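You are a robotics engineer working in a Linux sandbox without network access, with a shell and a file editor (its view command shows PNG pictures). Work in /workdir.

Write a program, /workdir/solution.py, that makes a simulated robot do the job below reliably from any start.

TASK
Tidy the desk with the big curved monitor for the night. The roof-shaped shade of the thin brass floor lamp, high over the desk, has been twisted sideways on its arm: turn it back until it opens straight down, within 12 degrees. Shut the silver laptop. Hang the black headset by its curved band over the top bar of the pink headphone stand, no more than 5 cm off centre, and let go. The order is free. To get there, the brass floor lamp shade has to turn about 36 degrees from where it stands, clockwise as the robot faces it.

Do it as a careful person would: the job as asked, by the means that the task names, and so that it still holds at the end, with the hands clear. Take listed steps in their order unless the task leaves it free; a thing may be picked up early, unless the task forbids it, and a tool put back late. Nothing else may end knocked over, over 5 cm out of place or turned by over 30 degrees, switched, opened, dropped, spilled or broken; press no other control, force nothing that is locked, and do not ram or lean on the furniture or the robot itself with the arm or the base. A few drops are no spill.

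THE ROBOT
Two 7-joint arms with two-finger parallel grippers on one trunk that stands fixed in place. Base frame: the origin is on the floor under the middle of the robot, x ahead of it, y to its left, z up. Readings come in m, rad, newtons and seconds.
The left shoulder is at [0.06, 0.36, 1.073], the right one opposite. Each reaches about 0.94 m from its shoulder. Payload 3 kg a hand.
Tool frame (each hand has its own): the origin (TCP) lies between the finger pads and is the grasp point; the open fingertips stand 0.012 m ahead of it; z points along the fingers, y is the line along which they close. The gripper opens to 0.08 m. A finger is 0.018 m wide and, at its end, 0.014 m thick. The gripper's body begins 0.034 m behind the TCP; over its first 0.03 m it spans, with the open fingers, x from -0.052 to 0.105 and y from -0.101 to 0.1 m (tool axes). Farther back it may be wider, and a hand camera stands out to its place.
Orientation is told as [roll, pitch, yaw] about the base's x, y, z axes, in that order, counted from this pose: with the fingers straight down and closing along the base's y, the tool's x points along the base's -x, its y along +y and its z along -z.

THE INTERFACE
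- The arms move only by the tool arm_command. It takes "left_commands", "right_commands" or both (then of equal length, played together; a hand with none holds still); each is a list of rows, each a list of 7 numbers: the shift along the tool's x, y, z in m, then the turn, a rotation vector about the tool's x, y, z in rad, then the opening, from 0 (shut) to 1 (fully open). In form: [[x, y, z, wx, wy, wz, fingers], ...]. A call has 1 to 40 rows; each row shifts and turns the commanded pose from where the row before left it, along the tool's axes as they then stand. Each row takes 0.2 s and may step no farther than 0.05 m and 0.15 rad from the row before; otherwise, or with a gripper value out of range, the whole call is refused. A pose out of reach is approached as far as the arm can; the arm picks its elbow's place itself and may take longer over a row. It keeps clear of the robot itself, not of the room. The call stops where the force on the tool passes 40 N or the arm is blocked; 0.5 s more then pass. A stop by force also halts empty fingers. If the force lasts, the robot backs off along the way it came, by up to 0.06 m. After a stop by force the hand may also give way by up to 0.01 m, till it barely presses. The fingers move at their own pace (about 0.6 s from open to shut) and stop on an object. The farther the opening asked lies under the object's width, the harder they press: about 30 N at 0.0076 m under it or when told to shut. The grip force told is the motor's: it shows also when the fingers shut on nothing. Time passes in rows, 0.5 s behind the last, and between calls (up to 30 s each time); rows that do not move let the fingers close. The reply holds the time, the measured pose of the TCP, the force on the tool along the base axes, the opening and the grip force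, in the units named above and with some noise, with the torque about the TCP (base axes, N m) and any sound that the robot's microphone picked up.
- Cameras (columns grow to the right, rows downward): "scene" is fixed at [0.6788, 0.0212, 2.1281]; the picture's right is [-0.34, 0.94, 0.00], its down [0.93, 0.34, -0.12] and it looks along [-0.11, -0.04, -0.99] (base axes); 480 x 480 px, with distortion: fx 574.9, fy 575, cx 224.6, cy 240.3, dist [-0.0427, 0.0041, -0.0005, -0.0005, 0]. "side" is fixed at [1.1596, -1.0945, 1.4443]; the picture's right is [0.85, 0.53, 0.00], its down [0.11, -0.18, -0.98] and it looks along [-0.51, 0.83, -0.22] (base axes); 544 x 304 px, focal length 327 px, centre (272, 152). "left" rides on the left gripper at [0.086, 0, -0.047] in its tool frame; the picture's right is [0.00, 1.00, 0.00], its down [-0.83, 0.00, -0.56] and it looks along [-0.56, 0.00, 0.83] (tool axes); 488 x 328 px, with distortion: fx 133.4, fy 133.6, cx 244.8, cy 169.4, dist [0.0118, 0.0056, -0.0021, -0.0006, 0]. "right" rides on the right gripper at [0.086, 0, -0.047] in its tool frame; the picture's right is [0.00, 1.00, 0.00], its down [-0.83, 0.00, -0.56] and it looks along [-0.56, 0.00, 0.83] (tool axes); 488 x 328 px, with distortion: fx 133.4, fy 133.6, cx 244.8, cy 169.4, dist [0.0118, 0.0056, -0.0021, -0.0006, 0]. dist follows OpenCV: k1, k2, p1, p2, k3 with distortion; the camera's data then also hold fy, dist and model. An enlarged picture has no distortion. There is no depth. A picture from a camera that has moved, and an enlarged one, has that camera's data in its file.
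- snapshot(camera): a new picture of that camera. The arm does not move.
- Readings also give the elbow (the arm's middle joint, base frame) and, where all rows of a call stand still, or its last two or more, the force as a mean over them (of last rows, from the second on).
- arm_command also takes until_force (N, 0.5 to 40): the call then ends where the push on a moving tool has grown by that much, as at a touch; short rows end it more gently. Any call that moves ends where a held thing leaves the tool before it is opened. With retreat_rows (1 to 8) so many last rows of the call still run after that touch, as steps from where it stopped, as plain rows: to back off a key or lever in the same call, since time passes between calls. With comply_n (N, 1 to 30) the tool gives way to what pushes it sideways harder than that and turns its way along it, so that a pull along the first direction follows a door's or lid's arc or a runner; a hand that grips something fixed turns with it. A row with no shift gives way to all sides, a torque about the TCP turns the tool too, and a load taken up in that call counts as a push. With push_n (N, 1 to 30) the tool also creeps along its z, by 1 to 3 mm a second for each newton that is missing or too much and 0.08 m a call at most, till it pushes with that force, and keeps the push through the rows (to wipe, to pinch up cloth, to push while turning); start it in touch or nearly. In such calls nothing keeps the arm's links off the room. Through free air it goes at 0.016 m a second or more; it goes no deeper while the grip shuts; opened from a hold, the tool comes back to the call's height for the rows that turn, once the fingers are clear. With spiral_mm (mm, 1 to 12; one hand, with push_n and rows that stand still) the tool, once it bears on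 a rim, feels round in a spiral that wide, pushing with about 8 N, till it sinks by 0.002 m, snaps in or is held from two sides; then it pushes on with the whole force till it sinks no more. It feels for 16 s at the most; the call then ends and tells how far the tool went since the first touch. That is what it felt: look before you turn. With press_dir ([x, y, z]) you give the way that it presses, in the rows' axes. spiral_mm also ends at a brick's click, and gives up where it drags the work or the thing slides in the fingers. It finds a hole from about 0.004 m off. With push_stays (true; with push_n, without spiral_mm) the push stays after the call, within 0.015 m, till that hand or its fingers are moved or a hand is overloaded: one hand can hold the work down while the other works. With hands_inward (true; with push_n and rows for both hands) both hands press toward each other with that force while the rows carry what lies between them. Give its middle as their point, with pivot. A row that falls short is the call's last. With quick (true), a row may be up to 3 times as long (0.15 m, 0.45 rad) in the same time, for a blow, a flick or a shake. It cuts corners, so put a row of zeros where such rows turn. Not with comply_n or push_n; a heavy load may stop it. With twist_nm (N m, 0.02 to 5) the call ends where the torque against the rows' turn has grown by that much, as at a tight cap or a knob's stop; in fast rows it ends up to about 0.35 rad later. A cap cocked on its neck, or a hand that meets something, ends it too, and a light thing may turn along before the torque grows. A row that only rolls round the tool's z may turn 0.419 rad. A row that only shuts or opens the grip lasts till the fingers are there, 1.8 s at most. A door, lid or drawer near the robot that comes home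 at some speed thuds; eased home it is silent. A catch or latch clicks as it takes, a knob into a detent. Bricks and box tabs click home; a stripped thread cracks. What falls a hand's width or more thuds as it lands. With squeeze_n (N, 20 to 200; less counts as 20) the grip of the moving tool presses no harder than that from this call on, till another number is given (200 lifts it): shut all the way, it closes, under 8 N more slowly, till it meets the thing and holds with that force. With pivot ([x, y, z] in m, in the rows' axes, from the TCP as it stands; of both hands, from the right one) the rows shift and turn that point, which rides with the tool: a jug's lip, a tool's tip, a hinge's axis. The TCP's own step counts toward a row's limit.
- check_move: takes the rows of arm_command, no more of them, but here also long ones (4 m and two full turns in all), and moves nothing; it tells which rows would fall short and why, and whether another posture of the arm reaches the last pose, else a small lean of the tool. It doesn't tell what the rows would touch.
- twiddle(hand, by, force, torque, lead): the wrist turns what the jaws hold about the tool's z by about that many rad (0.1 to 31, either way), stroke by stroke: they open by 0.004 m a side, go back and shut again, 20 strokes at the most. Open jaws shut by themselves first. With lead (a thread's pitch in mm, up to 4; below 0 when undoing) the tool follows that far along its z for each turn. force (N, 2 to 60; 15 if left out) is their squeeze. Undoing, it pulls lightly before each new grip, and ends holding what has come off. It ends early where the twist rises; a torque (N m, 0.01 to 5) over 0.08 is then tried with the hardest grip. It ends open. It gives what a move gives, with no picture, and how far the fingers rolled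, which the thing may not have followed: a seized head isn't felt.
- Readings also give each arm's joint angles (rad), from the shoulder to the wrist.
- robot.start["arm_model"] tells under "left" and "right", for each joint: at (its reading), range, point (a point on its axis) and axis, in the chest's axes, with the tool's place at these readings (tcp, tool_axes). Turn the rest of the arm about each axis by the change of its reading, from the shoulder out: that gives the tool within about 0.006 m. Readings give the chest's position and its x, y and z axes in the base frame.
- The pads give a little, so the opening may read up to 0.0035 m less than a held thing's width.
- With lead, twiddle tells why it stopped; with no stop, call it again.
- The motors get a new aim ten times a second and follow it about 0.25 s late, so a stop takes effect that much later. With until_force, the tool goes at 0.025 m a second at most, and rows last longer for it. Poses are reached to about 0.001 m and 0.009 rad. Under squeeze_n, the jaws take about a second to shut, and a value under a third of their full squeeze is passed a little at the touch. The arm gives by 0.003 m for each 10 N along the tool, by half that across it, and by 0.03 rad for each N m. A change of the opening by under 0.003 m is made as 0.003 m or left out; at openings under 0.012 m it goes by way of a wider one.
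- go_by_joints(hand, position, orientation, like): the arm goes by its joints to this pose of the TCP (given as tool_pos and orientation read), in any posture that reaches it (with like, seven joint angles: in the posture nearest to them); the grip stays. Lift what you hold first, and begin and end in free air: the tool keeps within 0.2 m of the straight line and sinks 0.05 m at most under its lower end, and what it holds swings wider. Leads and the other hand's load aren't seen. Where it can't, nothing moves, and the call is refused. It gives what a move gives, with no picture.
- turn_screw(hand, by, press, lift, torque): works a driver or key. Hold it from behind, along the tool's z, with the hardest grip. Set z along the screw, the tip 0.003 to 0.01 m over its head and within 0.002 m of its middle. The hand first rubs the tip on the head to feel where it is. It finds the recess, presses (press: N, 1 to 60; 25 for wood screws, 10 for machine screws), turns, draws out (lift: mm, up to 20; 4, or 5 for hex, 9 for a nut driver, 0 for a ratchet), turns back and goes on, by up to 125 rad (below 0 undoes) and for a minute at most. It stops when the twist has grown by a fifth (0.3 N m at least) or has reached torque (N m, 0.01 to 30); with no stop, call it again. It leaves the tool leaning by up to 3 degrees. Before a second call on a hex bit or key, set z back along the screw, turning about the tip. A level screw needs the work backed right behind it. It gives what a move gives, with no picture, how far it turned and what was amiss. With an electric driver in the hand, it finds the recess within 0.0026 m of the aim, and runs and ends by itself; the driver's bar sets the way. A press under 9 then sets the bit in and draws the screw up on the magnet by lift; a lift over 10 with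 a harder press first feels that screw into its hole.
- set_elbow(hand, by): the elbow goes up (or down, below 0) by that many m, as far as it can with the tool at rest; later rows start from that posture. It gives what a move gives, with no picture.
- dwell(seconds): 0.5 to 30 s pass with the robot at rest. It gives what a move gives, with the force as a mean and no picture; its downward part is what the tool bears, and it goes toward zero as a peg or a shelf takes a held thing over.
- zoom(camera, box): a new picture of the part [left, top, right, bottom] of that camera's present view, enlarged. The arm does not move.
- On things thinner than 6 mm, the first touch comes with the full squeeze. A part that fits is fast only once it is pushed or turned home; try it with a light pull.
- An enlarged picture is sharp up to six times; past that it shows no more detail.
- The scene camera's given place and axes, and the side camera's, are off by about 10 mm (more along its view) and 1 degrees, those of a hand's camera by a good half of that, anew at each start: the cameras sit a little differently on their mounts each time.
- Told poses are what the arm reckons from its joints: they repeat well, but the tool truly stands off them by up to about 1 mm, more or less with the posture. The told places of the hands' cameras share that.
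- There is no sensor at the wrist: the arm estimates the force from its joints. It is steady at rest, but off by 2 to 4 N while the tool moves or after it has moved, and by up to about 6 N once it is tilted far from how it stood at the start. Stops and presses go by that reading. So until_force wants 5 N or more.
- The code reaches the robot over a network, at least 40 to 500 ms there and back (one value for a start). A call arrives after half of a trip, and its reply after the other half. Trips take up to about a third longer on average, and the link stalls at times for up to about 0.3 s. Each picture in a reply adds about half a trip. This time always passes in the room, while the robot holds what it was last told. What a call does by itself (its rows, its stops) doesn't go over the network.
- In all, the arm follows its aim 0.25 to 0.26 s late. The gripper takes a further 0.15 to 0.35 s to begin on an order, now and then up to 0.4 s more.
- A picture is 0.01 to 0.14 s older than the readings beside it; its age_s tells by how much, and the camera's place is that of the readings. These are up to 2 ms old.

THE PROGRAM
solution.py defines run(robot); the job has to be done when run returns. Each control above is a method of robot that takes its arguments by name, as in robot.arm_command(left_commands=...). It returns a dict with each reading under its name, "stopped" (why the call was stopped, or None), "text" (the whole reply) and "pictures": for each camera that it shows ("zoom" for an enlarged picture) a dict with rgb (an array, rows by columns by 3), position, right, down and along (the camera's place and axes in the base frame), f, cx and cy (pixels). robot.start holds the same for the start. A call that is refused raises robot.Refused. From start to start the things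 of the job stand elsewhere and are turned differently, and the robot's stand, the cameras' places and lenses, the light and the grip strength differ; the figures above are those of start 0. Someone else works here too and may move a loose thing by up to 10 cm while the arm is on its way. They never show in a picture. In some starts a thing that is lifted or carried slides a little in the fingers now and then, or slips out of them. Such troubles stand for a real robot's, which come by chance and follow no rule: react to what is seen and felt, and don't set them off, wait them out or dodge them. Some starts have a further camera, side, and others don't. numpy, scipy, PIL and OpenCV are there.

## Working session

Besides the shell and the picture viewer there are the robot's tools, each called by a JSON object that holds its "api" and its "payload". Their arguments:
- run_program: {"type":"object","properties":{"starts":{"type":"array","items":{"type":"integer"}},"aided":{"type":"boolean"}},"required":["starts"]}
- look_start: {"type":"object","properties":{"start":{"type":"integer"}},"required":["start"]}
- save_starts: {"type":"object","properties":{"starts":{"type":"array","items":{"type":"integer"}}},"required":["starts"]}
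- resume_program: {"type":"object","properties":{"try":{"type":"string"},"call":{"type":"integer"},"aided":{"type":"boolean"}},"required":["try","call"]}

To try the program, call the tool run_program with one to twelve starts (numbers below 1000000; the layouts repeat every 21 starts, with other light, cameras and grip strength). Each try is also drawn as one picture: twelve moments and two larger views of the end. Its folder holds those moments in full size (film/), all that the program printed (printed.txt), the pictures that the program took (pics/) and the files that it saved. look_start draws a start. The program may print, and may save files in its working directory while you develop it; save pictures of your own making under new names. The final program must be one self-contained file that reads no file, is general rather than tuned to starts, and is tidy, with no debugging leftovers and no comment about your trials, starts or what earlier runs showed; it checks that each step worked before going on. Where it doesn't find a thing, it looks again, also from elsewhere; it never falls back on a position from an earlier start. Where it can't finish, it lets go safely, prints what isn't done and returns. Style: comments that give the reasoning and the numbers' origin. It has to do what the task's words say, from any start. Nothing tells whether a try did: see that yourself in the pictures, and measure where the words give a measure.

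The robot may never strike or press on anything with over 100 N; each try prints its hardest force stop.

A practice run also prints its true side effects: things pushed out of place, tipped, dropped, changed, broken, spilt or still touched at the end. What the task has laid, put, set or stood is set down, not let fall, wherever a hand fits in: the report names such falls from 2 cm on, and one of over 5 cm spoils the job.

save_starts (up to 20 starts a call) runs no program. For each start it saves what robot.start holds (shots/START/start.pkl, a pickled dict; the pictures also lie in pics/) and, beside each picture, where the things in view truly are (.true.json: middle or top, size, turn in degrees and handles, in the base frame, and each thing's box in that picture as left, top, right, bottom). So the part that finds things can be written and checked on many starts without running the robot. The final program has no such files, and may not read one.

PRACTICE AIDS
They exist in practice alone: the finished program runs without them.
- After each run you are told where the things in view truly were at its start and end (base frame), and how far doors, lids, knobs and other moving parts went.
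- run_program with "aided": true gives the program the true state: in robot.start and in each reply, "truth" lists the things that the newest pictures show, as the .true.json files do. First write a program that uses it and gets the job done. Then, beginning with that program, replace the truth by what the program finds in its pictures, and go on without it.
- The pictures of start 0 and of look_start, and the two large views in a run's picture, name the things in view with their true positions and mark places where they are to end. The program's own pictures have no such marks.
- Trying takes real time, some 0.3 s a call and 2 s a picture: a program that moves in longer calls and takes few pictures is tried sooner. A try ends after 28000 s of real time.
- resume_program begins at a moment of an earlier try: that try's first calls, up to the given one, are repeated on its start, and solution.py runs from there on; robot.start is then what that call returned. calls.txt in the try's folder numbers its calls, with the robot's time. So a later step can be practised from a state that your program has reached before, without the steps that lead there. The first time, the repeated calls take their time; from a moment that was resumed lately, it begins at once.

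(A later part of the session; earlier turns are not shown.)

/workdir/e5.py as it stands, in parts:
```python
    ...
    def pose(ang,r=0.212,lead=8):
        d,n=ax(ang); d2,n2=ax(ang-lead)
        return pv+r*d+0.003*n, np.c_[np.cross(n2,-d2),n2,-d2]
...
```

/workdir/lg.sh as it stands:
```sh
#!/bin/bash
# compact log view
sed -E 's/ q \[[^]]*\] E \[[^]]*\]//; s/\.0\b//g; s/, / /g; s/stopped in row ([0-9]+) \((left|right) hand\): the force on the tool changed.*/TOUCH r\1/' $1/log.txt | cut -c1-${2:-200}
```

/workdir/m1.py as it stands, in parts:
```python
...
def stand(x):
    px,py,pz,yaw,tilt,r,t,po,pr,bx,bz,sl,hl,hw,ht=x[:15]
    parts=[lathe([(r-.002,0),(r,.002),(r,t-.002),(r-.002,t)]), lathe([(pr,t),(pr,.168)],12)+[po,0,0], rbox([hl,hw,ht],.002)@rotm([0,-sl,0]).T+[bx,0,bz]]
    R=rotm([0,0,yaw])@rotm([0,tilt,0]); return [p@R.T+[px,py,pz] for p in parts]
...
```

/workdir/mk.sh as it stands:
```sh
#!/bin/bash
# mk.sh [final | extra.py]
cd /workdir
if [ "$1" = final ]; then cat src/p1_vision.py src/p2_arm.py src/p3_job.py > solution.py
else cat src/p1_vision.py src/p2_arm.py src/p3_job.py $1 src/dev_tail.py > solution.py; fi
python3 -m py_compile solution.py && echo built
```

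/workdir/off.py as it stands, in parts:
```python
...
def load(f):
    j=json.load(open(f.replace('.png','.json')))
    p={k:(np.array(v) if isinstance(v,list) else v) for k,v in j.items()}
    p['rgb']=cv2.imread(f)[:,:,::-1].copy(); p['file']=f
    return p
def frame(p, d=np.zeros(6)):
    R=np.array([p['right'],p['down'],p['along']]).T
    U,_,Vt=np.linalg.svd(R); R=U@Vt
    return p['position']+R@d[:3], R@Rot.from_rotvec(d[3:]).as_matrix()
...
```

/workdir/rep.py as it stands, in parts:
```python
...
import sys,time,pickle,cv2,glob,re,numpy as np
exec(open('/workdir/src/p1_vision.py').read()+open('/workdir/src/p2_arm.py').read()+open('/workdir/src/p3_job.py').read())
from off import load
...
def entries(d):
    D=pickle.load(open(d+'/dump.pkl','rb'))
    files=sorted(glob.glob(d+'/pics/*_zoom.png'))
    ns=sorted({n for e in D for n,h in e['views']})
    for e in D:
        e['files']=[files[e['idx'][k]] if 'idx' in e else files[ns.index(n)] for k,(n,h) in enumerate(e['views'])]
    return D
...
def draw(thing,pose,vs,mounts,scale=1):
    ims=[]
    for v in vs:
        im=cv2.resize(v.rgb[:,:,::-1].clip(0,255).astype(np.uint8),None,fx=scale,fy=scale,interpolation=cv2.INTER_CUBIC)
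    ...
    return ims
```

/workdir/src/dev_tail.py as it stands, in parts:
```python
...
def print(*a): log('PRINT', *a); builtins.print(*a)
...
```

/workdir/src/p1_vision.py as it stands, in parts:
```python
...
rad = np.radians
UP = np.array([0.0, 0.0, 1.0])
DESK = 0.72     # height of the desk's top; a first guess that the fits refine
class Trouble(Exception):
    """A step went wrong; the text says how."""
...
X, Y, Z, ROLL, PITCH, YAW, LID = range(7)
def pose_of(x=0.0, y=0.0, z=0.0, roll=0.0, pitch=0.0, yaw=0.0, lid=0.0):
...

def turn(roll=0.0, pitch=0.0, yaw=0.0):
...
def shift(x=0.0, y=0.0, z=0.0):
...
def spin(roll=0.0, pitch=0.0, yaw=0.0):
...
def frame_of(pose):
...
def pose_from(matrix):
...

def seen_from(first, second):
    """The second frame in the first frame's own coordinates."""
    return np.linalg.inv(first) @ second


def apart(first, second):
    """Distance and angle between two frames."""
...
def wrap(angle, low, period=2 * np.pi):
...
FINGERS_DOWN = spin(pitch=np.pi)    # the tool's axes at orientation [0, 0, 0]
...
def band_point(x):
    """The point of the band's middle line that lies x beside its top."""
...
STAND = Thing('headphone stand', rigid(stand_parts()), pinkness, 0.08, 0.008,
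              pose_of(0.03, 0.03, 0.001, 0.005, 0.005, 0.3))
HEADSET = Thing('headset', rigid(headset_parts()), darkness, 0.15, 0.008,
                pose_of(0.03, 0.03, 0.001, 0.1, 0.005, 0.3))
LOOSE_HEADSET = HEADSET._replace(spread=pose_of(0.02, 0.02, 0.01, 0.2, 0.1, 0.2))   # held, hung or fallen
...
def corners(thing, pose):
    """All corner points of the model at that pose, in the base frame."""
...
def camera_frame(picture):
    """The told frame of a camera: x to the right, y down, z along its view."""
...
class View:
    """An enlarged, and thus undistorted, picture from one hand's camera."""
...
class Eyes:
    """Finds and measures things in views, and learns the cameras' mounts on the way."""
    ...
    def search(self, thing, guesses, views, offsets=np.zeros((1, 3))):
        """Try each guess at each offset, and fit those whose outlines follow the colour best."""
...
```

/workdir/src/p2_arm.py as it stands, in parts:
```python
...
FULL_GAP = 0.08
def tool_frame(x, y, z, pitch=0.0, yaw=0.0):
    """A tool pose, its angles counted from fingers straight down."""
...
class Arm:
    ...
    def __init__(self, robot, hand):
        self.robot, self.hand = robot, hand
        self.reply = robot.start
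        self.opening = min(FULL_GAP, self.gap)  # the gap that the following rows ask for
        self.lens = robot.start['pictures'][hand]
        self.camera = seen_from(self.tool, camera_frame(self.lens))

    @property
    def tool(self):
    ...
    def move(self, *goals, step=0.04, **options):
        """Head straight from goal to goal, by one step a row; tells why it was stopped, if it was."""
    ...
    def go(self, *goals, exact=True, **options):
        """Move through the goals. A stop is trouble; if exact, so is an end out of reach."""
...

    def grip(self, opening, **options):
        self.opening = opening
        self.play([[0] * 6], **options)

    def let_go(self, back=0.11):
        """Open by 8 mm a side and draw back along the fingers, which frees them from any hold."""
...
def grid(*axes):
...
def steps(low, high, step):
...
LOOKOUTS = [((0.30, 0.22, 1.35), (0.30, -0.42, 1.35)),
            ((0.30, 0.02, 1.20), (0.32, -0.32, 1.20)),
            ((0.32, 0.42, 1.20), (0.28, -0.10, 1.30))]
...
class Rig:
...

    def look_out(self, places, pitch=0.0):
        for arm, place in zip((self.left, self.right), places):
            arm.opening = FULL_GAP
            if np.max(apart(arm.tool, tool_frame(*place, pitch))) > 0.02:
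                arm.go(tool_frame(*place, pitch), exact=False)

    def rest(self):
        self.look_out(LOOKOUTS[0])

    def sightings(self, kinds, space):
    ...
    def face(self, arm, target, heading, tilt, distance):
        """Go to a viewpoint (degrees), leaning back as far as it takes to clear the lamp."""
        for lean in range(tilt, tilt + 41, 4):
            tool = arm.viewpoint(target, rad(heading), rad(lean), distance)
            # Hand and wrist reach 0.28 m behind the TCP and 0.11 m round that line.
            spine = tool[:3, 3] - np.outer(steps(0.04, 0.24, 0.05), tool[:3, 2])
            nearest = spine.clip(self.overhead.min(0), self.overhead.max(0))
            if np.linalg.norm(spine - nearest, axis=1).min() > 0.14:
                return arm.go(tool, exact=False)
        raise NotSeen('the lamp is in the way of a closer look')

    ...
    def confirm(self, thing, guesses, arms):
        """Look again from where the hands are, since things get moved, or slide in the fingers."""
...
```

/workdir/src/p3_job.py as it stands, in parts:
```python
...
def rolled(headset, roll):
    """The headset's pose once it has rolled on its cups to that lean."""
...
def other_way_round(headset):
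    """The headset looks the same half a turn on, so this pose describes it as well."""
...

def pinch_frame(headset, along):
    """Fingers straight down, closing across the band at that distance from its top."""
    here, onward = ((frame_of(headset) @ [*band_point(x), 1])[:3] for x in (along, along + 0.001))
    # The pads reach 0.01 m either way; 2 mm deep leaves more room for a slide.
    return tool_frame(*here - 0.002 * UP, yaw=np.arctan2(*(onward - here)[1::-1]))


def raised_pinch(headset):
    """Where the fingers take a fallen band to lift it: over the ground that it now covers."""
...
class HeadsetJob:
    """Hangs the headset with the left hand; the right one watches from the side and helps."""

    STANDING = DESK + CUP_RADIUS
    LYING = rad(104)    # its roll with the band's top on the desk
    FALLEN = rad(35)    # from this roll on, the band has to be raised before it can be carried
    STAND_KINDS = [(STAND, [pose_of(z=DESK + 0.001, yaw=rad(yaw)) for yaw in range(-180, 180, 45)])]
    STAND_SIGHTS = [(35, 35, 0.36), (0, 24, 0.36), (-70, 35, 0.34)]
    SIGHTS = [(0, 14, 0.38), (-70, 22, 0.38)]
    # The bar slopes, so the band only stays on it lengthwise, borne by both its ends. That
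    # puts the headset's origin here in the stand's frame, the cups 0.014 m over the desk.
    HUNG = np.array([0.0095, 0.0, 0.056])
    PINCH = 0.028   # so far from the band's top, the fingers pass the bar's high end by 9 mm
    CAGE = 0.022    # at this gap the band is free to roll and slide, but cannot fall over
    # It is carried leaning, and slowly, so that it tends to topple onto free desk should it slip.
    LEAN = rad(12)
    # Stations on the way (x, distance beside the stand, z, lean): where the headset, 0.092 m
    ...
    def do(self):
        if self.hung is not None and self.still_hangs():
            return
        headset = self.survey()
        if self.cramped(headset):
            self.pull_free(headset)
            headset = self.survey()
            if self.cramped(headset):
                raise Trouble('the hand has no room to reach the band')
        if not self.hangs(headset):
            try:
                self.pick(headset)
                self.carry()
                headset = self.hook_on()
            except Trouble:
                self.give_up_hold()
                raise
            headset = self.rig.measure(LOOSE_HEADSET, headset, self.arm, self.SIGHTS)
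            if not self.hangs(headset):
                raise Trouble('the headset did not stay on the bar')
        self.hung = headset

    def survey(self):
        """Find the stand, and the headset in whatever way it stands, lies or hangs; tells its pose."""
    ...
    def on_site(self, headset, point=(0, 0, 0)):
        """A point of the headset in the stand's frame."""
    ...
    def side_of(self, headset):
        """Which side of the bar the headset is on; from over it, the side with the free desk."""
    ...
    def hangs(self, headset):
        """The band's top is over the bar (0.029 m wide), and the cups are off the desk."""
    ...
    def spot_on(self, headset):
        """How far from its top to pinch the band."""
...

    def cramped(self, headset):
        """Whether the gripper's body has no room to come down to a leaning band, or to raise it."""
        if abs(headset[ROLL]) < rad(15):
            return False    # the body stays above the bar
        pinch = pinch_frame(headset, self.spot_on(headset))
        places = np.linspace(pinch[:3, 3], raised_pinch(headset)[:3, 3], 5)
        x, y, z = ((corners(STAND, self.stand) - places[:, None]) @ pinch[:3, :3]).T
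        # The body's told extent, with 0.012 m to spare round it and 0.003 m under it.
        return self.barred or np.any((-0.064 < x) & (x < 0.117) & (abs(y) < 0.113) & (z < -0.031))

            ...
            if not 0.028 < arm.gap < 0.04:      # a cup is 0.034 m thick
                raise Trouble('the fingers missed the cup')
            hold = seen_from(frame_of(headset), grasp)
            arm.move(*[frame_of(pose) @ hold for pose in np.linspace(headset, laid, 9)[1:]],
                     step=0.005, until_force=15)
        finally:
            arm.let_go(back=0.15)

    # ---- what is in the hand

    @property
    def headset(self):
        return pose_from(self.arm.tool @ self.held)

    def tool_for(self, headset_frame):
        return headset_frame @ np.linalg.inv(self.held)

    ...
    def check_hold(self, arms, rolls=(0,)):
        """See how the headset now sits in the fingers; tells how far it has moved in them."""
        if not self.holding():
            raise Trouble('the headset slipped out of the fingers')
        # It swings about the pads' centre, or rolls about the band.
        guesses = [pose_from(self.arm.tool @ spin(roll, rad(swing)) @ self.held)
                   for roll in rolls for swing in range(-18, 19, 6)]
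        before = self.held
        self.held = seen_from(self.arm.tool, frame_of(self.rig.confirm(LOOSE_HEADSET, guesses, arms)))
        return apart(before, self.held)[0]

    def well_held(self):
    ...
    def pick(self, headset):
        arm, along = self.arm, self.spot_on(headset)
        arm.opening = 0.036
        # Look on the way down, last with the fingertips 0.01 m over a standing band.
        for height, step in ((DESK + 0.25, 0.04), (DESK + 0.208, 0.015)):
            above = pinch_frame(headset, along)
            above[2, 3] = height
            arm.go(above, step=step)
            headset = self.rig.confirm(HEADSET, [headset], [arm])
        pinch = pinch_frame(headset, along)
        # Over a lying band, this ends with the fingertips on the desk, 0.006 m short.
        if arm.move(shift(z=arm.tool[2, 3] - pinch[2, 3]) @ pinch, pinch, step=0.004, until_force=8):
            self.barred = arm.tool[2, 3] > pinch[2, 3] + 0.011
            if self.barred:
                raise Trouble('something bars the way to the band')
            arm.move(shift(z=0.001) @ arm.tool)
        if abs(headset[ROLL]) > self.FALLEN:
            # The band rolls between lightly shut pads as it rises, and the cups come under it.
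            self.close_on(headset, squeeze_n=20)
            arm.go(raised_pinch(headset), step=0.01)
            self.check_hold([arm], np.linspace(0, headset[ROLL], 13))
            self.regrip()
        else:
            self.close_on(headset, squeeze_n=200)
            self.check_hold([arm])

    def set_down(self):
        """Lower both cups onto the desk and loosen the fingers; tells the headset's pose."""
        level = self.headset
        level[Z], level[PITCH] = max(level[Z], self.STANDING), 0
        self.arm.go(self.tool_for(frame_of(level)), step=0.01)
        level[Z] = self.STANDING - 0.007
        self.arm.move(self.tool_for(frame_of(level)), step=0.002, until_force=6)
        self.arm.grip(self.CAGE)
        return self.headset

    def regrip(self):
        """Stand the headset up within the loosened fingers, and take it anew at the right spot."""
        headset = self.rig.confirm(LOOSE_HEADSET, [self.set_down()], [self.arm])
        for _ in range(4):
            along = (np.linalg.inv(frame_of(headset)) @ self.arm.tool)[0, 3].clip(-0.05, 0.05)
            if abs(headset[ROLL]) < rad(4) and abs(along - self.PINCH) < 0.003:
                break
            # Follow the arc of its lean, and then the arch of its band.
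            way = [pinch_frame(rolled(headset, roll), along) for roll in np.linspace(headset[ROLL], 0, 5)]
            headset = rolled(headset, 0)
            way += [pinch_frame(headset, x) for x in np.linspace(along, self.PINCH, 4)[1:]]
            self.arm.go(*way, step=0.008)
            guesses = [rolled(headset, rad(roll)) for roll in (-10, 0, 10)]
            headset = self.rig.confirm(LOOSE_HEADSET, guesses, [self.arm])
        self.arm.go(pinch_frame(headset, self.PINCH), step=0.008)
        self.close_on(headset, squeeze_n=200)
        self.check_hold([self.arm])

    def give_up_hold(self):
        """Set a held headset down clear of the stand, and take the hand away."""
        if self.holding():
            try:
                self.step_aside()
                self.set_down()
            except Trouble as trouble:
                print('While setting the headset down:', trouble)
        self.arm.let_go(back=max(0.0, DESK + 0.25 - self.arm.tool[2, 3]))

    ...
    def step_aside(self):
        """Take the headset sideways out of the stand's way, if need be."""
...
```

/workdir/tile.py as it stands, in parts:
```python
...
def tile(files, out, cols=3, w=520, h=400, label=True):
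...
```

```bash
cd /workdir && cat tile.py; python3 - <<'E'
from PIL import Image, ImageDraw
import json
d='runs/023_start59/pics/'
ns=['022','023','026','028','031','033','037','039','048','049']
W=Image.new('RGB',(1600,800),'black')
for i,n in enumerate(ns):
    im=Image.open(d+n+'_zoom.png'); im.thumbnail((320,400)); ImageDraw.Draw(im).text((3,3),n,fill='yellow'); W.paste(im,((i%5)*320,(i//5)*400))
    j=json.load(open(d+n+'_zoom.json')); print(n,j['position'],j.get('age_s'))
W.save('view/a.png')
E
./lg.sh runs/024_start59 200 | head -50
```

```text
import sys, cv2, numpy as np
def tile(files, out, cols=3, w=520, h=400, label=True):
    ims=[]
    for f in files:
        im = cv2.imread(f) if isinstance(f,str) else f
        s=min(w/im.shape[1], h/im.shape[0])
        im=cv2.resize(im,None,fx=s,fy=s,interpolation=cv2.INTER_CUBIC if s>1 else cv2.INTER_AREA)
        c=np.zeros((h,w,3),np.uint8); c[:min(h,im.shape[0]),:min(w,im.shape[1])]=im[:h,:w]
        if label and isinstance(f,str): cv2.putText(c,f.replace('runs/','').replace('/pics',''),(3,14),0,0.45,(0,255,255),1)
        ims.append(c)
    while len(ims)%cols: ims.append(np.zeros_like(ims[0]))
    cv2.imwrite(out,np.vstack([np.hstack(ims[i:i+cols]) for i in range(0,len(ims),cols)]))
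if __name__=='__main__':
    out=sys.argv[1]; cols=int(sys.argv[2]); w=int(sys.argv[3]); h=int(sys.argv[4])
    tile(sys.argv[5:],out,cols,w,h)
022 [0.214, 0.2168, 1.3972] 0.133
023 [0.2138, -0.4192, 1.3983] 0.13
026 [0.3555, -0.0098, 1.1659] 0.131
028 [0.4442, 0.1487, 1.1528] 0.106
031 [0.5026, 0.0475, 1.0179] 0.134
033 [0.5049, 0.0497, 0.976] 0.126
037 [0.5036, 0.0495, 0.9357] 0.131
039 [0.547, 0.0482, 0.947] 0.109
048 [0.2132, 0.2207, 1.3963] 0.107
049 [0.2139, -0.4191, 1.3983] 0.117
  #1 L 5 {} t 1.6 [0.3001 0.2207 1.3495] [-0 -0 0] F [1.3 -0.6 0] gap 0.08  
  #2 R 8 {} t 3.7 [0.3001 -0.4201 1.3499] [0 0 0] F [1.8 0.1 1.1] gap 0.08  
  #3 L 6 {} t 5.5 [0.2997 0.2196 1.3507] [1 -45 -0] F [-0.9 -0.4 -0.7] gap 0.08  
  #4 R 6 {} t 7.2 [0.3003 -0.4202 1.35] [-1 -45 1] F [-2.1 1.2 1.4] gap 0.08  
  #7 L 6 {} t 9.2 [0.2996 0.2207 1.3504] [-0 -0 -0] F [0.3 0.4 0.7] gap 0.08  
  #8 R 6 {} t 11.1 [0.3005 -0.4196 1.3502] [0 0 0] F [-0.1 -0.3 1.9] gap 0.08  
SEARCH SHADE [5 6] [0.76 0.54] err [11.3 7.5 -5.6 0.6 -0 -0.3 0]  pose [617.3 17.5 1304.4 -35.4 -0 -0.3 0] 2.3s
SEARCH STAND [9 10] [0.94 0.62] err [-5.3 0.9 0.2 0 -0 -11.7 0]  pose [525.1 170.9 721.2 0 -0 -11.7 0] 1.7s
  #11 L 9 {} t 17.6 [0.431 0.1059 1.0751] [0 -11 35] F [-1.3 -0.1 0.4] gap 0.08  
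  #13 L 5 {} t 19.4 [0.4648 0.1715 1.0924] [-0 0 -0] F [1.6 -0.5 0.5] gap 0.08  
  #15 L 9 {} t 22 [0.4889 0.2668 1.0598] [0 -11 -70] F [-0.4 0.9 1.9] gap 0.08  
FIT STAND [12 14 16] [0.91 0.84 0.92] err [3.3 -0.3 -0.8 -0.1 -0.2 -0.4 0]  moved [8.6 -1.2 -1 -0.2 -0.2 11.3 0] mounts [0.9 4 4.3 -5.4 0.6 -0 0 0 0 0 0 0]
  #17 L 9 {} t 24.7 [0.3 0.2193 1.3498] [0 -0 0] F [0.4 -0.8 -0.1] gap 0.08  
SEARCH HEADSET [18 19] [0.88 0.92] err [1.3 -0.3 -0.4 -0.2 0 -0.3 0] ('tilt' 0) pose [501.5 -10.3 761.6 -0.2 0 89.7 0] 3.5s
  #20 L 9 {} t 30.7 [0.4413 -0.0117 1.114] [0 2 0] F [-0.4 -0.5 0.9] gap 0.08  
  #22 L 9 {} t 33.2 [0.4746 0.0657 1.1091] [0 -2 -70] F [-0.1 -0.8 1.1] gap 0.08  
FIT HEADSET [21 23] [0.97 0.89] err [4 -0.9 -0.9 -0.2 0.2 -0.3 0] ('tilt' 0) moved [2.8 -0.8 -0.5 0 0.1 -0 0] mounts [0.8 3.6 3.6 -6 2.1 -0.9 0 0 0 0 0 0]
  #24 L 5 {} t 35 [0.5037 -0.0396 0.9697] [-0 0 -90] F [0.1 -0.3 -0.1] gap 0.0358  
CONFIRM HEADSET [25] [0.88] err [3.9 -1.5 -1.6 0.1 -0.2 -0.5 0] ('tilt' 0) pose [504 -11.7 760.4 0.1 -0.2 -90.5 0] 0.1s
  #26 L 3 {} t 36.3 [0.5031 -0.0387 0.9278] [0 -0 -90] F [0.5 -0.5 -0.8] gap 0.0358  
CONFIRM HEADSET [27] [0.84] err [4 -1.2 -1.7 0.1 -0.2 -0.6 0] ('tilt' 0) pose [504.1 -11.4 760.3 0.1 -0.2 -90.6 0] 0.1s
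  #28 L 12 {'until_force': 8} t 39.5 [0.504 -0.0394 0.8873] [-0 -0 -90] F [-0.4 -1.2 0] gap 0.0358  
  #29 L 1 {'squeeze_n': 200} t 40.8 [0.504 -0.0395 0.8873] [-0 -0 -90] F [-0.3 -1.4 0.3] gap 0.016  
CONFIRM LOOSE_HEADSET [30] [0.82] err [3.7 -1.6 -2.5 -1.1 0.2 -0.7 0] ('tilt' 1) pose [504.6 -11.4 759.5 -1.1 0.2 -90.7 0] 0.3s
    truth headset [0.502 -0.01 0.813] -> [0.519 -0.01 0.828] 180 12
  #31 L 7 {} t 43.2 [0.5356 -0.0396 0.9009] [-11 -0 -90] F [0.2 0 -3.3] gap 0.016  
CONFIRM LOOSE_HEADSET [32] [0.84] err [3.7 -1.2 -2.8 -11.8 0.1 -0.5 0] ('tilt' 12) pose [512.3 -11.1 775.3 -11.8 0.1 -90.5 0] 0.3s
    truth headset [0.519 -0.01 0.828] -> [0.502 0.018 0.837] -135 12
  #33 L 40 {} t 52.2 [0.5337 0.008 0.91] [-11 -0 -45] F [1.1 -1.4 -1.9] gap 0.016  
    truth headset [0.502 0.018 0.837] -> [0.502 0.038 0.844] -90 10
  #34 L 40 {} t 60.8 [0.531 0.0514 0.9177] [-10 -1 -0] F [0.8 -0.1 -1.2] gap 0.016  
    truth headset [0.502 0.038 0.844] -> [0.502 0.017 0.844] -90 12
  #35 L 20 {} t 65.3 [0.5306 0.0007 0.9164] [13 -0 -0] F [-0.8 0.2 -2.3] gap 0.016  
  #36 R 10 {} t 67.9 [0.4363 -0.2045 1.0814] [-0 -36 72] F [0.8 2.8 0.4] gap 0.08  
CONFIRM LOOSE_HEADSET [37 38] [0.95 0.78] err [1.6 3.4 -2.4 12.1 -0.6 -0.5 0] ('tilt' 12) pose [503.2 31.1 791.7 12.1 -0.6 -0.5 0] 0.7s
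CONFIRM STAND [39 40] [0.99 0.93] err [3.1 1.3 -1.2 -0.2 -0.2 -0.3 0]  pose [533.5 171.3 719.8 -0.2 -0.2 -0.3 0] 0.1s
    truth headset [0.501 0.017 0.844] -> [0.539 0.116 0.845] -90 12
  #41 L 23 {} t 74.4 [0.5688 0.0999 0.9172] [13 0 -0] F [0.1 -0.9 -3.1] gap 0.016  
CONFIRM LOOSE_HEADSET [42 43] [0.88 0.89] err [1.9 3.2 -1.6 11.9 0.3 -0.5 0] ('tilt' 12) pose [540.7 129.7 793.5 11.9 0.3 -0.5 0] 0.7s
CONFIRM STAND [44 45] [0.8  0.73] err [2.5 2.2 -1.5 -0.2 -0.3 -1 0]  pose [532.9 172.2 719.5 -0.2 -0.3 -1 0] 0.1s
    truth headset [0.539 0.116 0.845] -> [0.537 0.169 0.845] -91 0
  #46 L 20 {} t 80.3 [0.5665 0.1681 0.9194] [1 -0 -1] F [0.8 -1 -2.9] gap 0.016  
CONFIRM LOOSE_HEADSET [47 48] [0.88 0.92] err [1.7 3.3 -1.8 0.4 -0.1 0.1 0] ('tilt' 0) pose [538.7 172.6 792.2 0.4 -0.1 -0.9 0] 0.7s
    truth headset [0.537 0.169 0.845] -> [0.54 0.169 0.836] -91 0
  #49 L 2 {} t 82.1 [0.5699 0.1684 0.91] [1 0 -1] F [-0.1 -0.5 -1.2] gap 0.016  
    truth headset [0.54 0.169 0.836] -> [0.54 0.169 0.829] -91 0
  #50 L 7 {'until_force': 6} t 84 [0.5702 0.1687 0.9031] [1 0 -1] F [-1.1 -0.8 -0.4] gap 0.016 TOUCH r7
    truth headphone stand [0.53 0.17 0.813] -> [0.527 0.17 0.812] -90 1
  #51 L 1 {} t 85.2 [0.5702 0.1688 0.9033] [0 -0 -1] F [-0.1 0.1 0.8] gap 0.0221  
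  #52 L 1 {} t 86.4 [0.5702 0.1688 0.9033] [0 -0 -1] F [-0.1 0.1 1] gap 0.0499  
```

View /workdir/view/a.png

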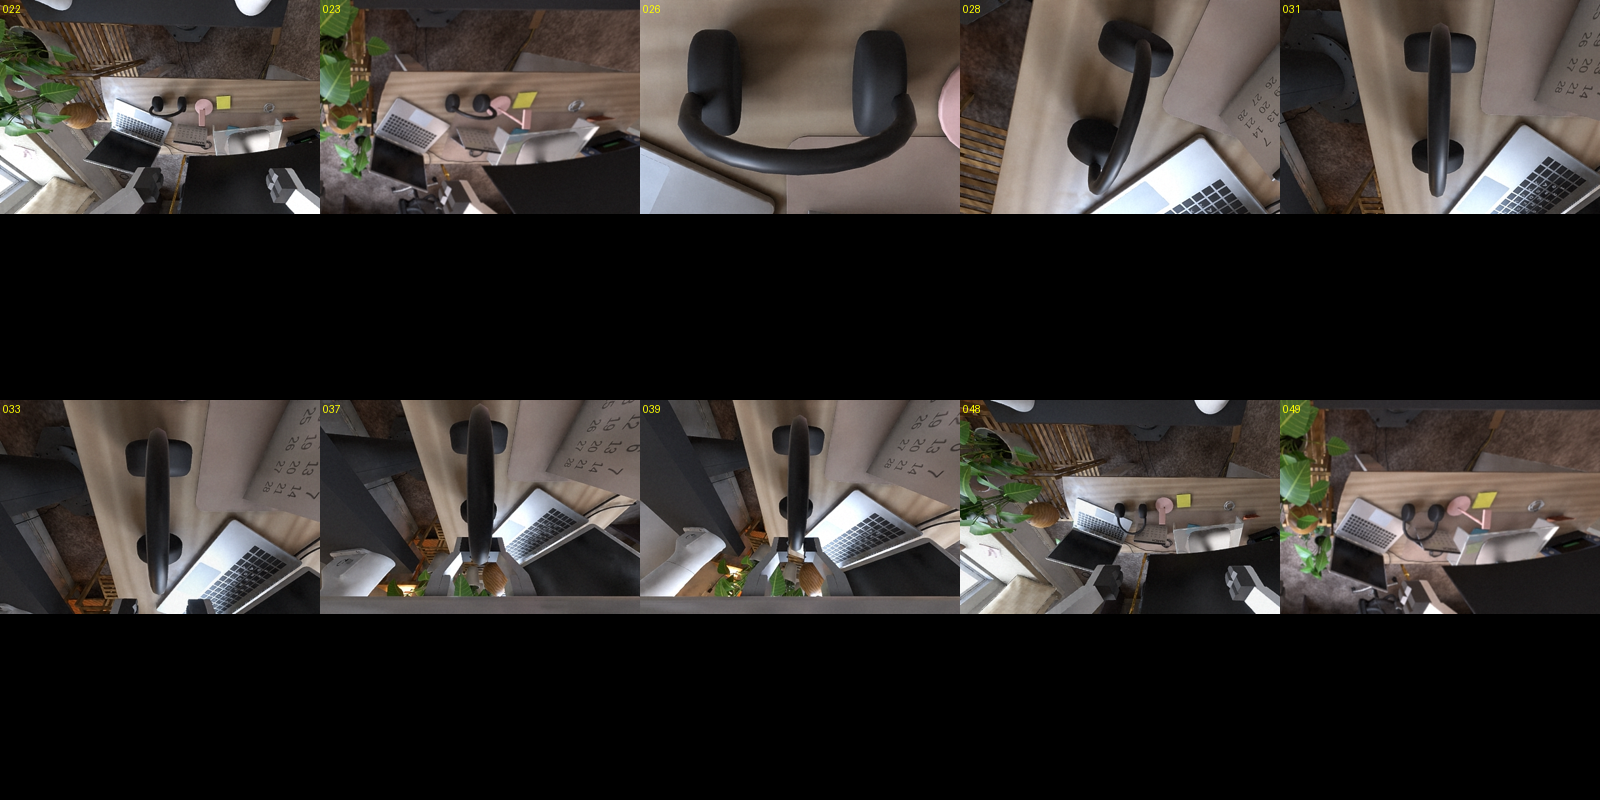

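```bash
cd /workdir && d=runs/023_start59/pics; python3 tile.py view/a.png 2 800 540 $d/037_zoom.png $d/039_zoom.png runs/024_start59/pics/039_zoom.png $d/068_zoom.png; ls $d | tail -n +61 | grep png | head -12; ls runs/023_start59/film
```

```text
084_zoom.png
085_zoom.png
088_zoom.png
090_zoom.png
092_zoom.png
094_zoom.png
111_zoom.png
113_zoom.png
120_zoom.png
122_zoom.png
129_zoom.png
132_zoom.png
00_0s.png
01_17s.png
02_35s.png
03_47s.png
04_64s.png
05_104s.png
06_125s.png
07_152s.png
08_183s.png
09_204s.png
10_246s.png
11_287s.png
```

View /workdir/view/a.png

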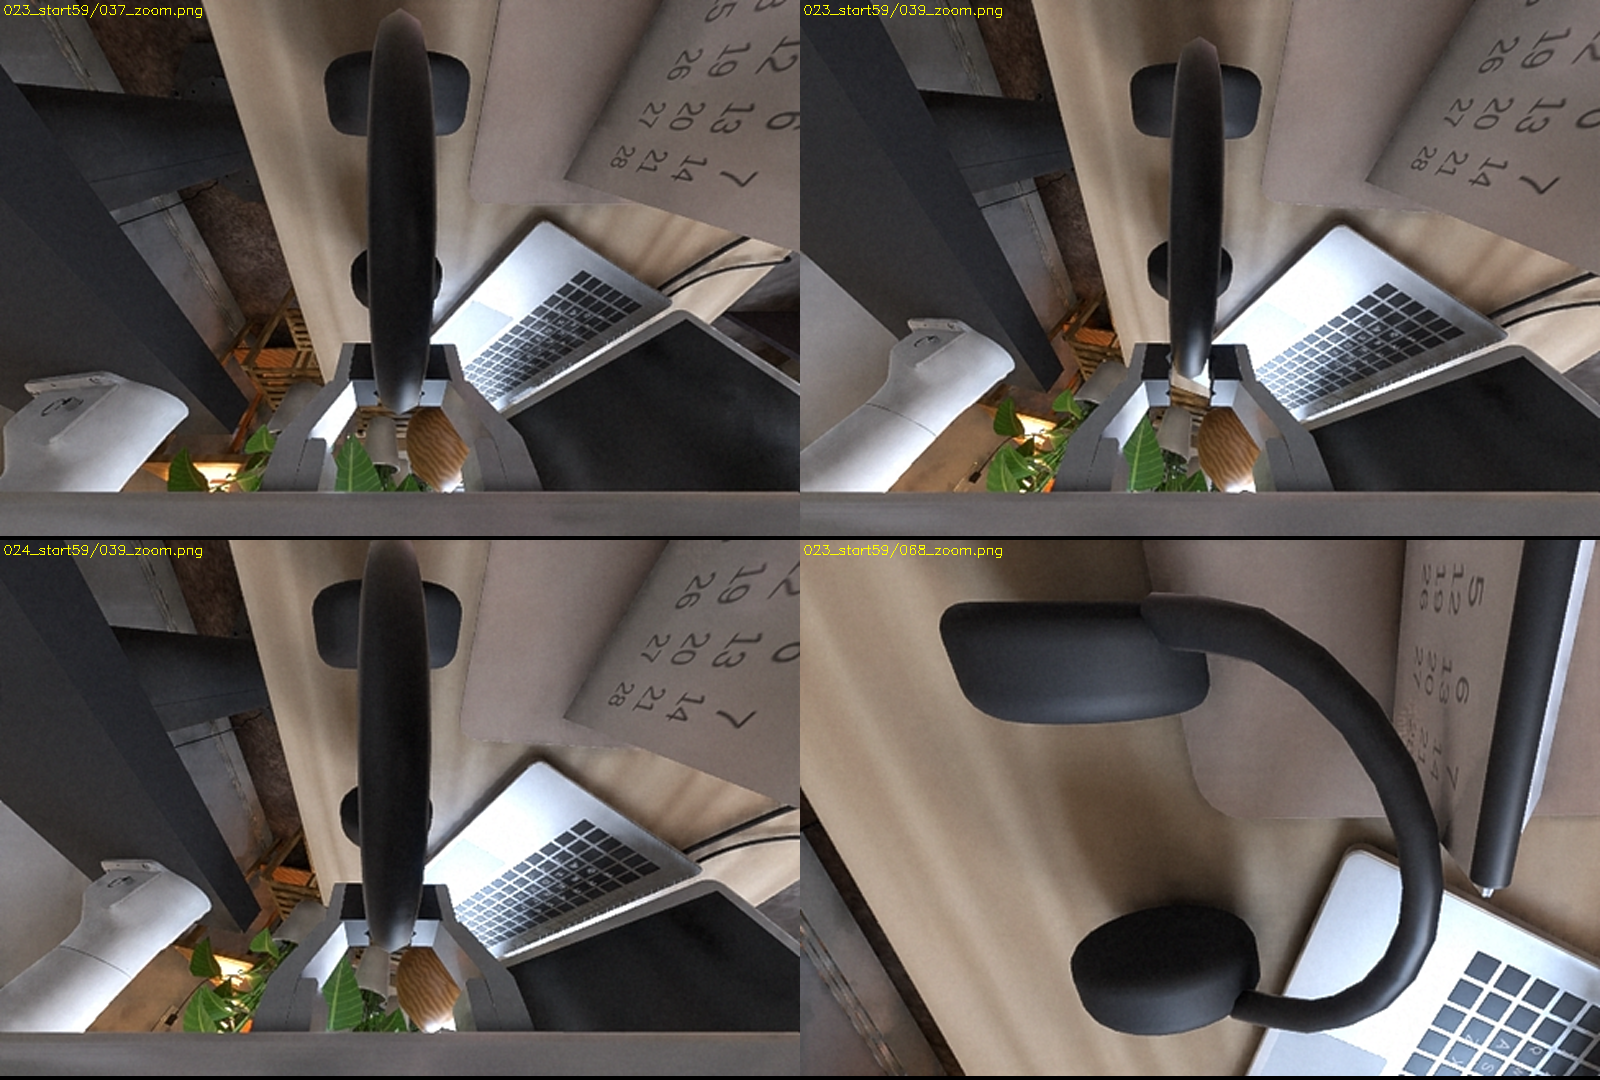

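```bash
cd /workdir && rm -rf src_v3 && cp -r src src_v3 && python3 - <<'E'
import re
p='src/p2_arm.py'; s=open(p).read()
def rep(a,b):
    global s
    assert s.count(a)==1,(s.count(a),a); s=s.replace(a,b)
rep("""        self.camera = seen_from(self.tool, camera_frame(self.lens))
""","""        self.camera = seen_from(self.tool, camera_frame(self.lens))
        self.posture = None     # the joint angles with which it first came to rest
""")
rep("""    def grip(self, opening, **options):
""","""    def unwind(self, place):
        \"\"\"Straight moves wind the joints up, even to their ends: take the first posture at rest again.\"\"\"
        joints = list(self.reply[self.hand + '_joint angles'])
        self.posture = self.posture or joints
        if np.abs(np.subtract(joints, self.posture)).max() > 0.6:
            try:
                self.reply = self.robot.go_by_joints(hand=self.hand, position=list(place),
                                                     orientation=[0, 0, 0], like=self.posture)
            except self.robot.Refused as refusal:
                print(f'The {self.hand} arm keeps its posture: {refusal}')

    def grip(self, opening, **options):
""")
rep("""    def look_out(self, places, pitch=0.0):
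        for arm, place in zip((self.left, self.right), places):
            arm.opening = FULL_GAP
            if np.max(apart(arm.tool, tool_frame(*place, pitch))) > 0.02:
                arm.go(tool_frame(*place, pitch), exact=False)

    def rest(self):
        self.look_out(LOOKOUTS[0])
""","""    def near_lamp(self, tool):
        \"\"\"Hand and wrist reach 0.28 m behind the TCP and 0.11 m round that line.\"\"\"
        spine = tool[:3, 3] - np.outer(steps(0.04, 0.24, 0.05), tool[:3, 2])
        gaps = spine - spine.clip(self.overhead.min(0), self.overhead.max(0))
        return np.linalg.norm(gaps / [0.14, 0.14, 0.06], axis=1).min() < 1

    def travel(self, arm, goal, **options):
        \"\"\"Go through free air. If the lamp is in the way, height is only changed in front of it.\"\"\"
        way = [goal]
        if any(map(self.near_lamp, np.linspace(arm.tool, goal, 15))):
            front = self.overhead[:, X].min() - 0.15
            way = [shift(x=min(0.0, front - end[X, 3])) @ end for end in (arm.tool, goal)] + way
        arm.go(*way, **options)

    def look_out(self, places, pitch=0.0):
        for arm, place in zip((self.left, self.right), places):
            arm.opening = FULL_GAP
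            if np.max(apart(arm.tool, tool_frame(*place, pitch))) > 0.02:
                self.travel(arm, tool_frame(*place, pitch), exact=False)

    def rest(self):
        self.look_out(LOOKOUTS[0])
        for arm, place in zip((self.left, self.right), LOOKOUTS[0]):
            arm.unwind(place)
""")
rep("""            # Hand and wrist reach 0.28 m behind the TCP and 0.11 m round that line.
            spine = tool[:3, 3] - np.outer(steps(0.04, 0.24, 0.05), tool[:3, 2])
            nearest = spine.clip(self.overhead.min(0), self.overhead.max(0))
            if np.linalg.norm(spine - nearest, axis=1).min() > 0.14:
                return arm.go(tool, exact=False)
""","""            if not self.near_lamp(tool):
                return self.travel(arm, tool, exact=False)
""")
open(p,'w').write(s)

p='src/p3_job.py'; s=open(p).read()
rep('''def pinch_frame(headset, along):
    """Fingers straight down, closing across the band at that distance from its top."""
    here, onward = ((frame_of(headset) @ [*band_point(x), 1])[:3] for x in (along, along + 0.001))
    # The pads reach 0.01 m either way; 2 mm deep leaves more room for a slide.
    return tool_frame(*here - 0.002 * UP, yaw=np.arctan2(*(onward - here)[1::-1]))
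''','''def pinch_frame(headset, along, square=False):
    """Fingers that close across the band at that distance from its top: upright, or square to it."""
    here, onward = ((frame_of(headset) @ [*band_point(x), 1])[:3] for x in (along, along + 0.001))
    x, y, z = onward - here
    pitch = -np.arctan2(z, np.hypot(x, y)) if square else 0.0
    # The pads reach 0.01 m either way; 2 mm deep leaves more room for a slide.
    return tool_frame(*here, pitch, np.arctan2(y, x)) @ shift(z=0.002)
''')
rep('''    FALLEN = rad(35)    # from this roll on, the band has to be raised before it can be carried
''','''    FALLEN = rad(35)    # from this roll on, the band has to be raised before it can be carried
    FLAT = rad(55)      # from this roll on, the gripper's body clears the band when it takes a cup
    ALOFT = DESK + 0.24     # here the fingertips pass over stand and headset, the wrist under the lamp
''')
rep('''        headset = self.survey()
        if self.cramped(headset):
            self.pull_free(headset)
            headset = self.survey()
            if self.cramped(headset):
                raise Trouble('the hand has no room to reach the band')
        if not self.hangs(headset):
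''','''        headset = self.survey()
        for _ in range(2):
            if self.cramped(headset):
                self.barred = False
                (self.pull_free if abs(headset[ROLL]) > self.FLAT else self.stand_up)(headset)
                headset = self.survey()
        if self.cramped(headset):
            raise Trouble('the hand has no room to reach the band')
        if not self.hangs(headset):
''')
a=s.index('    def cramped(self, headset):'); b=s.index('    # ---- what is in the hand')
s=s[:a]+'''    # ---- after a fall

    def cramped(self, headset):
        """Whether the gripper's body has no room to come down to a leaning band, or to raise it."""
        if abs(headset[ROLL]) < rad(15):
            return False    # the body stays above the bar
        # Only the desk's front strip is free: from 0.11 m behind the stand on, things stand 0.14 m high.
        clutter = self.stand[:3] + grid([0.11, 0.2, 0.3], steps(-0.5, 0.5, 0.05), [0.14])
        obstacles = np.vstack([corners(STAND, self.stand), clutter])
        pinch = pinch_frame(headset, self.spot_on(headset))
        places = np.linspace(pinch[:3, 3], raised_pinch(headset)[:3, 3], 5)
        x, y, z = ((obstacles - places[:, None]) @ pinch[:3, :3]).T
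        # The body's told extent, with 0.012 m to spare round it and 0.003 m under it.
        return self.barred or np.any((-0.064 < x) & (x < 0.117) & (abs(y) < 0.113) & (z < -0.031))

    def stand_up(self, headset):
        """Roll a leaning headset upright by the band's near shoulder, which is clear of the bar."""
        arm = self.arm
        way = [pinch_frame(rolled(headset, roll), -0.06, square=True)
               for roll in np.linspace(headset[ROLL], 0, 7)]
        arm.opening = 0.036
        self.rig.travel(arm, way[0] @ shift(z=-0.14))
        try:
            arm.go(way[0], step=0.005, until_force=8)
            arm.grip(self.CAGE)
            arm.go(*way[1:], step=0.005)
        finally:
            arm.let_go(back=0.14)

    def pull_free(self, headset):
        """Take a lying headset by a cup, and lay it along the free strip of desk beside the stand."""
        if headset[ROLL] > 0:
            headset = other_way_round(headset)  # now the band lies toward its own y
        heading = wrap(headset[YAW] + np.pi / 2, rad(-135))
        # The short side of the gripper's body has to face the band; each wrist can do so for half a turn.
        arm, laid = (self.arm, rad(-90)) if heading < rad(45) else (self.helper, rad(90))
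        cup = max(((frame_of(headset) @ [side * 0.065, 0, 0, 1])[:3] for side in (-1, 1)),
                  key=lambda cup: np.linalg.norm(cup[:2] - self.stand[:2]))
        grasp = tool_frame(*cup + 0.02 * UP, yaw=heading)   # the body ends 0.012 m over the cup's rim
        # Its middle, 0.05 m from the cups, goes so far out that the body will pass the bar, and turns there.
        middle = frame_of(pose_of(*headset[:3], yaw=heading)) @ shift(x=0.05)
        goal = self.stand[:2] + [-0.05, self.side_of(headset) * 0.235]
        way = [frame_of(pose_of(*goal, min(headset[Z], self.STANDING) + 0.002, yaw=yaw)) @ seen_from(middle, grasp)
               for yaw in np.linspace(heading, laid, 7)]
        self.rig.rest()
        arm.opening = 0.06
        self.rig.travel(arm, shift(z=self.ALOFT - grasp[Z, 3]) @ grasp)
        try:
            arm.go(grasp, step=0.005, until_force=8)
            arm.grip(0, squeeze_n=20)
            if not 0.028 < arm.gap < 0.04:      # a cup is 0.034 m thick
                raise Trouble('the fingers missed the cup')
            arm.move(*way, step=0.005, until_force=15)
        finally:
            arm.let_go(back=self.ALOFT - arm.tool[Z, 3])

'''+s[b:]
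rep('''        # It swings about the pads' centre, or rolls about the band.
        guesses = [pose_from(self.arm.tool @ spin(roll, rad(swing)) @ self.held)
                   for roll in rolls for swing in range(-18, 19, 6)]
''','''        # It slides toward the fingertips, swings about the pads' centre, or rolls about the band.
        guesses = [pose_from(self.arm.tool @ shift(z=slide) @ spin(roll, rad(swing)) @ self.held)
                   for slide in (0, 0.007, 0.014) for roll in rolls for swing in range(-18, 19, 6)]
''')
rep('''        # Look on the way down, last with the fingertips 0.01 m over a standing band.
        for height, step in ((DESK + 0.25, 0.04), (DESK + 0.208, 0.015)):
            above = pinch_frame(headset, along)
            above[2, 3] = height
            arm.go(above, step=step)
            headset = self.rig.confirm(HEADSET, [headset], [arm])
        pinch = pinch_frame(headset, along)
        # Over a lying band, this ends with the fingertips on the desk, 0.006 m short.
        if arm.move(shift(z=arm.tool[2, 3] - pinch[2, 3]) @ pinch, pinch, step=0.004, until_force=8):
            self.barred = arm.tool[2, 3] > pinch[2, 3] + 0.011
''','''        # Look on the way down, last with the fingertips 0.01 m over a standing band.
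        self.rig.travel(arm, at_height(pinch_frame(headset, along), self.ALOFT))
        headset = self.rig.confirm(HEADSET, [headset], [arm])
        arm.go(at_height(pinch_frame(headset, along), DESK + 0.208), step=0.015)
        headset = self.rig.confirm(HEADSET, [headset], [arm])
        pinch = pinch_frame(headset, along)
        # Over a lying band, this ends with the fingertips on the desk, 0.006 m short.
        if arm.move(at_height(pinch, arm.tool[Z, 3]), pinch, step=0.004, until_force=8):
            self.barred = arm.tool[Z, 3] > pinch[Z, 3] + 0.011
''')
rep("self.rig.travel(arm, shift(z=self.ALOFT - grasp[Z, 3]) @ grasp)","self.rig.travel(arm, at_height(grasp, self.ALOFT))")
rep('''        """Lower both cups onto the desk and loosen the fingers; tells the headset's pose."""
        level = self.headset
''','''        """Undo the hand's lean, lower both cups onto the desk and loosen the fingers; tells its pose."""
        level = rolled(self.headset, pose_from(FINGERS_DOWN @ self.held)[ROLL])
''')
rep("self.arm.let_go(back=max(0.0, DESK + 0.25 - self.arm.tool[2, 3]))","self.arm.let_go(back=max(0.0, self.ALOFT - self.arm.tool[Z, 3]))")
rep('''            self.check_hold([self.arm])
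            self.step_aside()
            if self.well_held():
''','''            self.check_hold([self.arm])
            # A poor hold is mended on the spot, unless the bar is in the fingers' way there.
            if self.well_held() or abs(self.on_site(self.headset)[Y]) < 0.065:
                self.step_aside()
            if self.well_held():
''')
open(p,'w').write(s)

p='src/p1_vision.py'; s=open(p).read()
rep('''def seen_from(first, second):''','''def at_height(matrix, z):
    return shift(z=z - matrix[Z, 3]) @ matrix


def seen_from(first, second):''')
open(p,'w').write(s)
E
cat rep.py; ./mk.sh final
```

```text
"""offline replay helpers"""
import sys,time,pickle,cv2,glob,re,numpy as np
exec(open('/workdir/src/p1_vision.py').read()+open('/workdir/src/p2_arm.py').read()+open('/workdir/src/p3_job.py').read())
from off import load
from tile import tile
np.set_printoptions(precision=4,suppress=True,linewidth=220)
THINGS={'lamp shade':SHADE,'headphone stand':STAND,'headset':HEADSET,'laptop':LAPTOP}
U=np.array([1000,1000,1000,57.3,57.3,57.3,57.3])
def entries(d):
    D=pickle.load(open(d+'/dump.pkl','rb'))
    files=sorted(glob.glob(d+'/pics/*_zoom.png'))
    ns=sorted({n for e in D for n,h in e['views']})
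    for e in D:
        e['files']=[files[e['idx'][k]] if 'idx' in e else files[ns.index(n)] for k,(n,h) in enumerate(e['views'])]
    return D
def views(e): return [View(load(f),h) for f,(n,h) in zip(e['files'],e['views'])]
def draw(thing,pose,vs,mounts,scale=1):
    ims=[]
    for v in vs:
        im=cv2.resize(v.rgb[:,:,::-1].clip(0,255).astype(np.uint8),None,fx=scale,fy=scale,interpolation=cv2.INTER_CUBIC)
        for u in Outline(thing,pose,v,mounts).pixels: cv2.circle(im,tuple(int(round(a)) for a in (u+.5)*scale-.5),0 if scale==1 else 1,(0,255,0),-1)
        ims.append(im)
    return ims
built
```

```bash
cd /workdir && cat off.py | head -20; cat > t3.py <<'E'
from rep import *
D=entries('runs/024_start59')
e=[x for x in D if x['kind']=='confirm' and x['T']=='LOOSE_HEADSET'][0]
eyes=Eyes(); eyes.mounts,eyes.doubt=e['mounts']
cam=frame([0.086,0,-0.047],Rotation.from_matrix(np.array([[0,1,0],[-0.83,0,-0.56],[-0.56,0,0.83]]).T).as_matrix())
v0,v1=[View(load('runs/023_start59/pics/%s_zoom.png'%n),'left') for n in ('037','039')]
t0,t1=[v.camera@np.linalg.inv(cam) for v in (v0,v1)]
f0=eyes.search(LOOSE_HEADSET,[e['pose']],[v0]); held=seen_from(t0,frame_of(f0.pose)); print(f0.support,f0.pose*U)
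ims=[]
for slides in ((0,),(0,0.007,0.014)):
    g=[pose_from(t1@shift(z=s)@spin(0,rad(w))@held) for s in slides for w in range(-18,19,6)]
    f=eyes.search(LOOSE_HEADSET,g,[v1]); h=seen_from(t1,frame_of(f.pose))
    print(f.support,f.pose*U,apart(held,h),(np.linalg.inv(h)[:3,3]-np.linalg.inv(held)[:3,3])*1000)
    ims+=draw(LOOSE_HEADSET,f.pose,[v1],f.mounts)
tile(ims,'view/a.png',2,700,470)
E
python3 t3.py
```

```text
import numpy as np, cv2, json, glob, os
from scipy.spatial.transform import Rotation as Rot
from scipy.optimize import least_squares
def load(f):
    j=json.load(open(f.replace('.png','.json')))
    p={k:(np.array(v) if isinstance(v,list) else v) for k,v in j.items()}
    p['rgb']=cv2.imread(f)[:,:,::-1].copy(); p['file']=f
    return p
def frame(p, d=np.zeros(6)):
    R=np.array([p['right'],p['down'],p['along']]).T
    U,_,Vt=np.linalg.svd(R); R=U@Vt
    return p['position']+R@d[:3], R@Rot.from_rotvec(d[3:]).as_matrix()
def Kmat(p): return np.array([[p['f'],0,p['cx']],[0,p.get('fy',p['f']),p['cy']],[0,0,1.]])
def norm_pts(p,uv,off=0.0):
    uv=np.array(uv,float).reshape(-1,1,2)+off
    x=cv2.undistortPointsIter(uv,Kmat(p),p.get('dist',np.zeros(5)),None,None,(3,30,1e-9)).reshape(-1,2)
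    x=np.c_[x,np.ones(len(x))]
    return x/np.linalg.norm(x,axis=1,keepdims=True)
def proj(p,P,d=np.zeros(6),off=0.0):
    c,R=frame(p,d); q=(np.atleast_2d(P)-c)@R
[0.805] [504.214  -11.3508 759.457   -0.4864   0.1574 -90.5253   0.    ]
[0.4444] [512.2531 -16.1502 770.9402 -12.4513   2.55   -91.846    0.    ] (np.float64(0.0047810429157878745), 0.05025258128159064) [-9.7974 -1.0581  4.0263]
[0.8118] [512.361  -14.5612 758.3894 -10.7828   0.5931 -91.676    0.    ] (np.float64(0.015870013669325646), 0.032100743458069715) [-3.7858  0.4747 15.8062]
```

```bash
cd /workdir && ./mk.sh x_drop.py
```

```text
built
```

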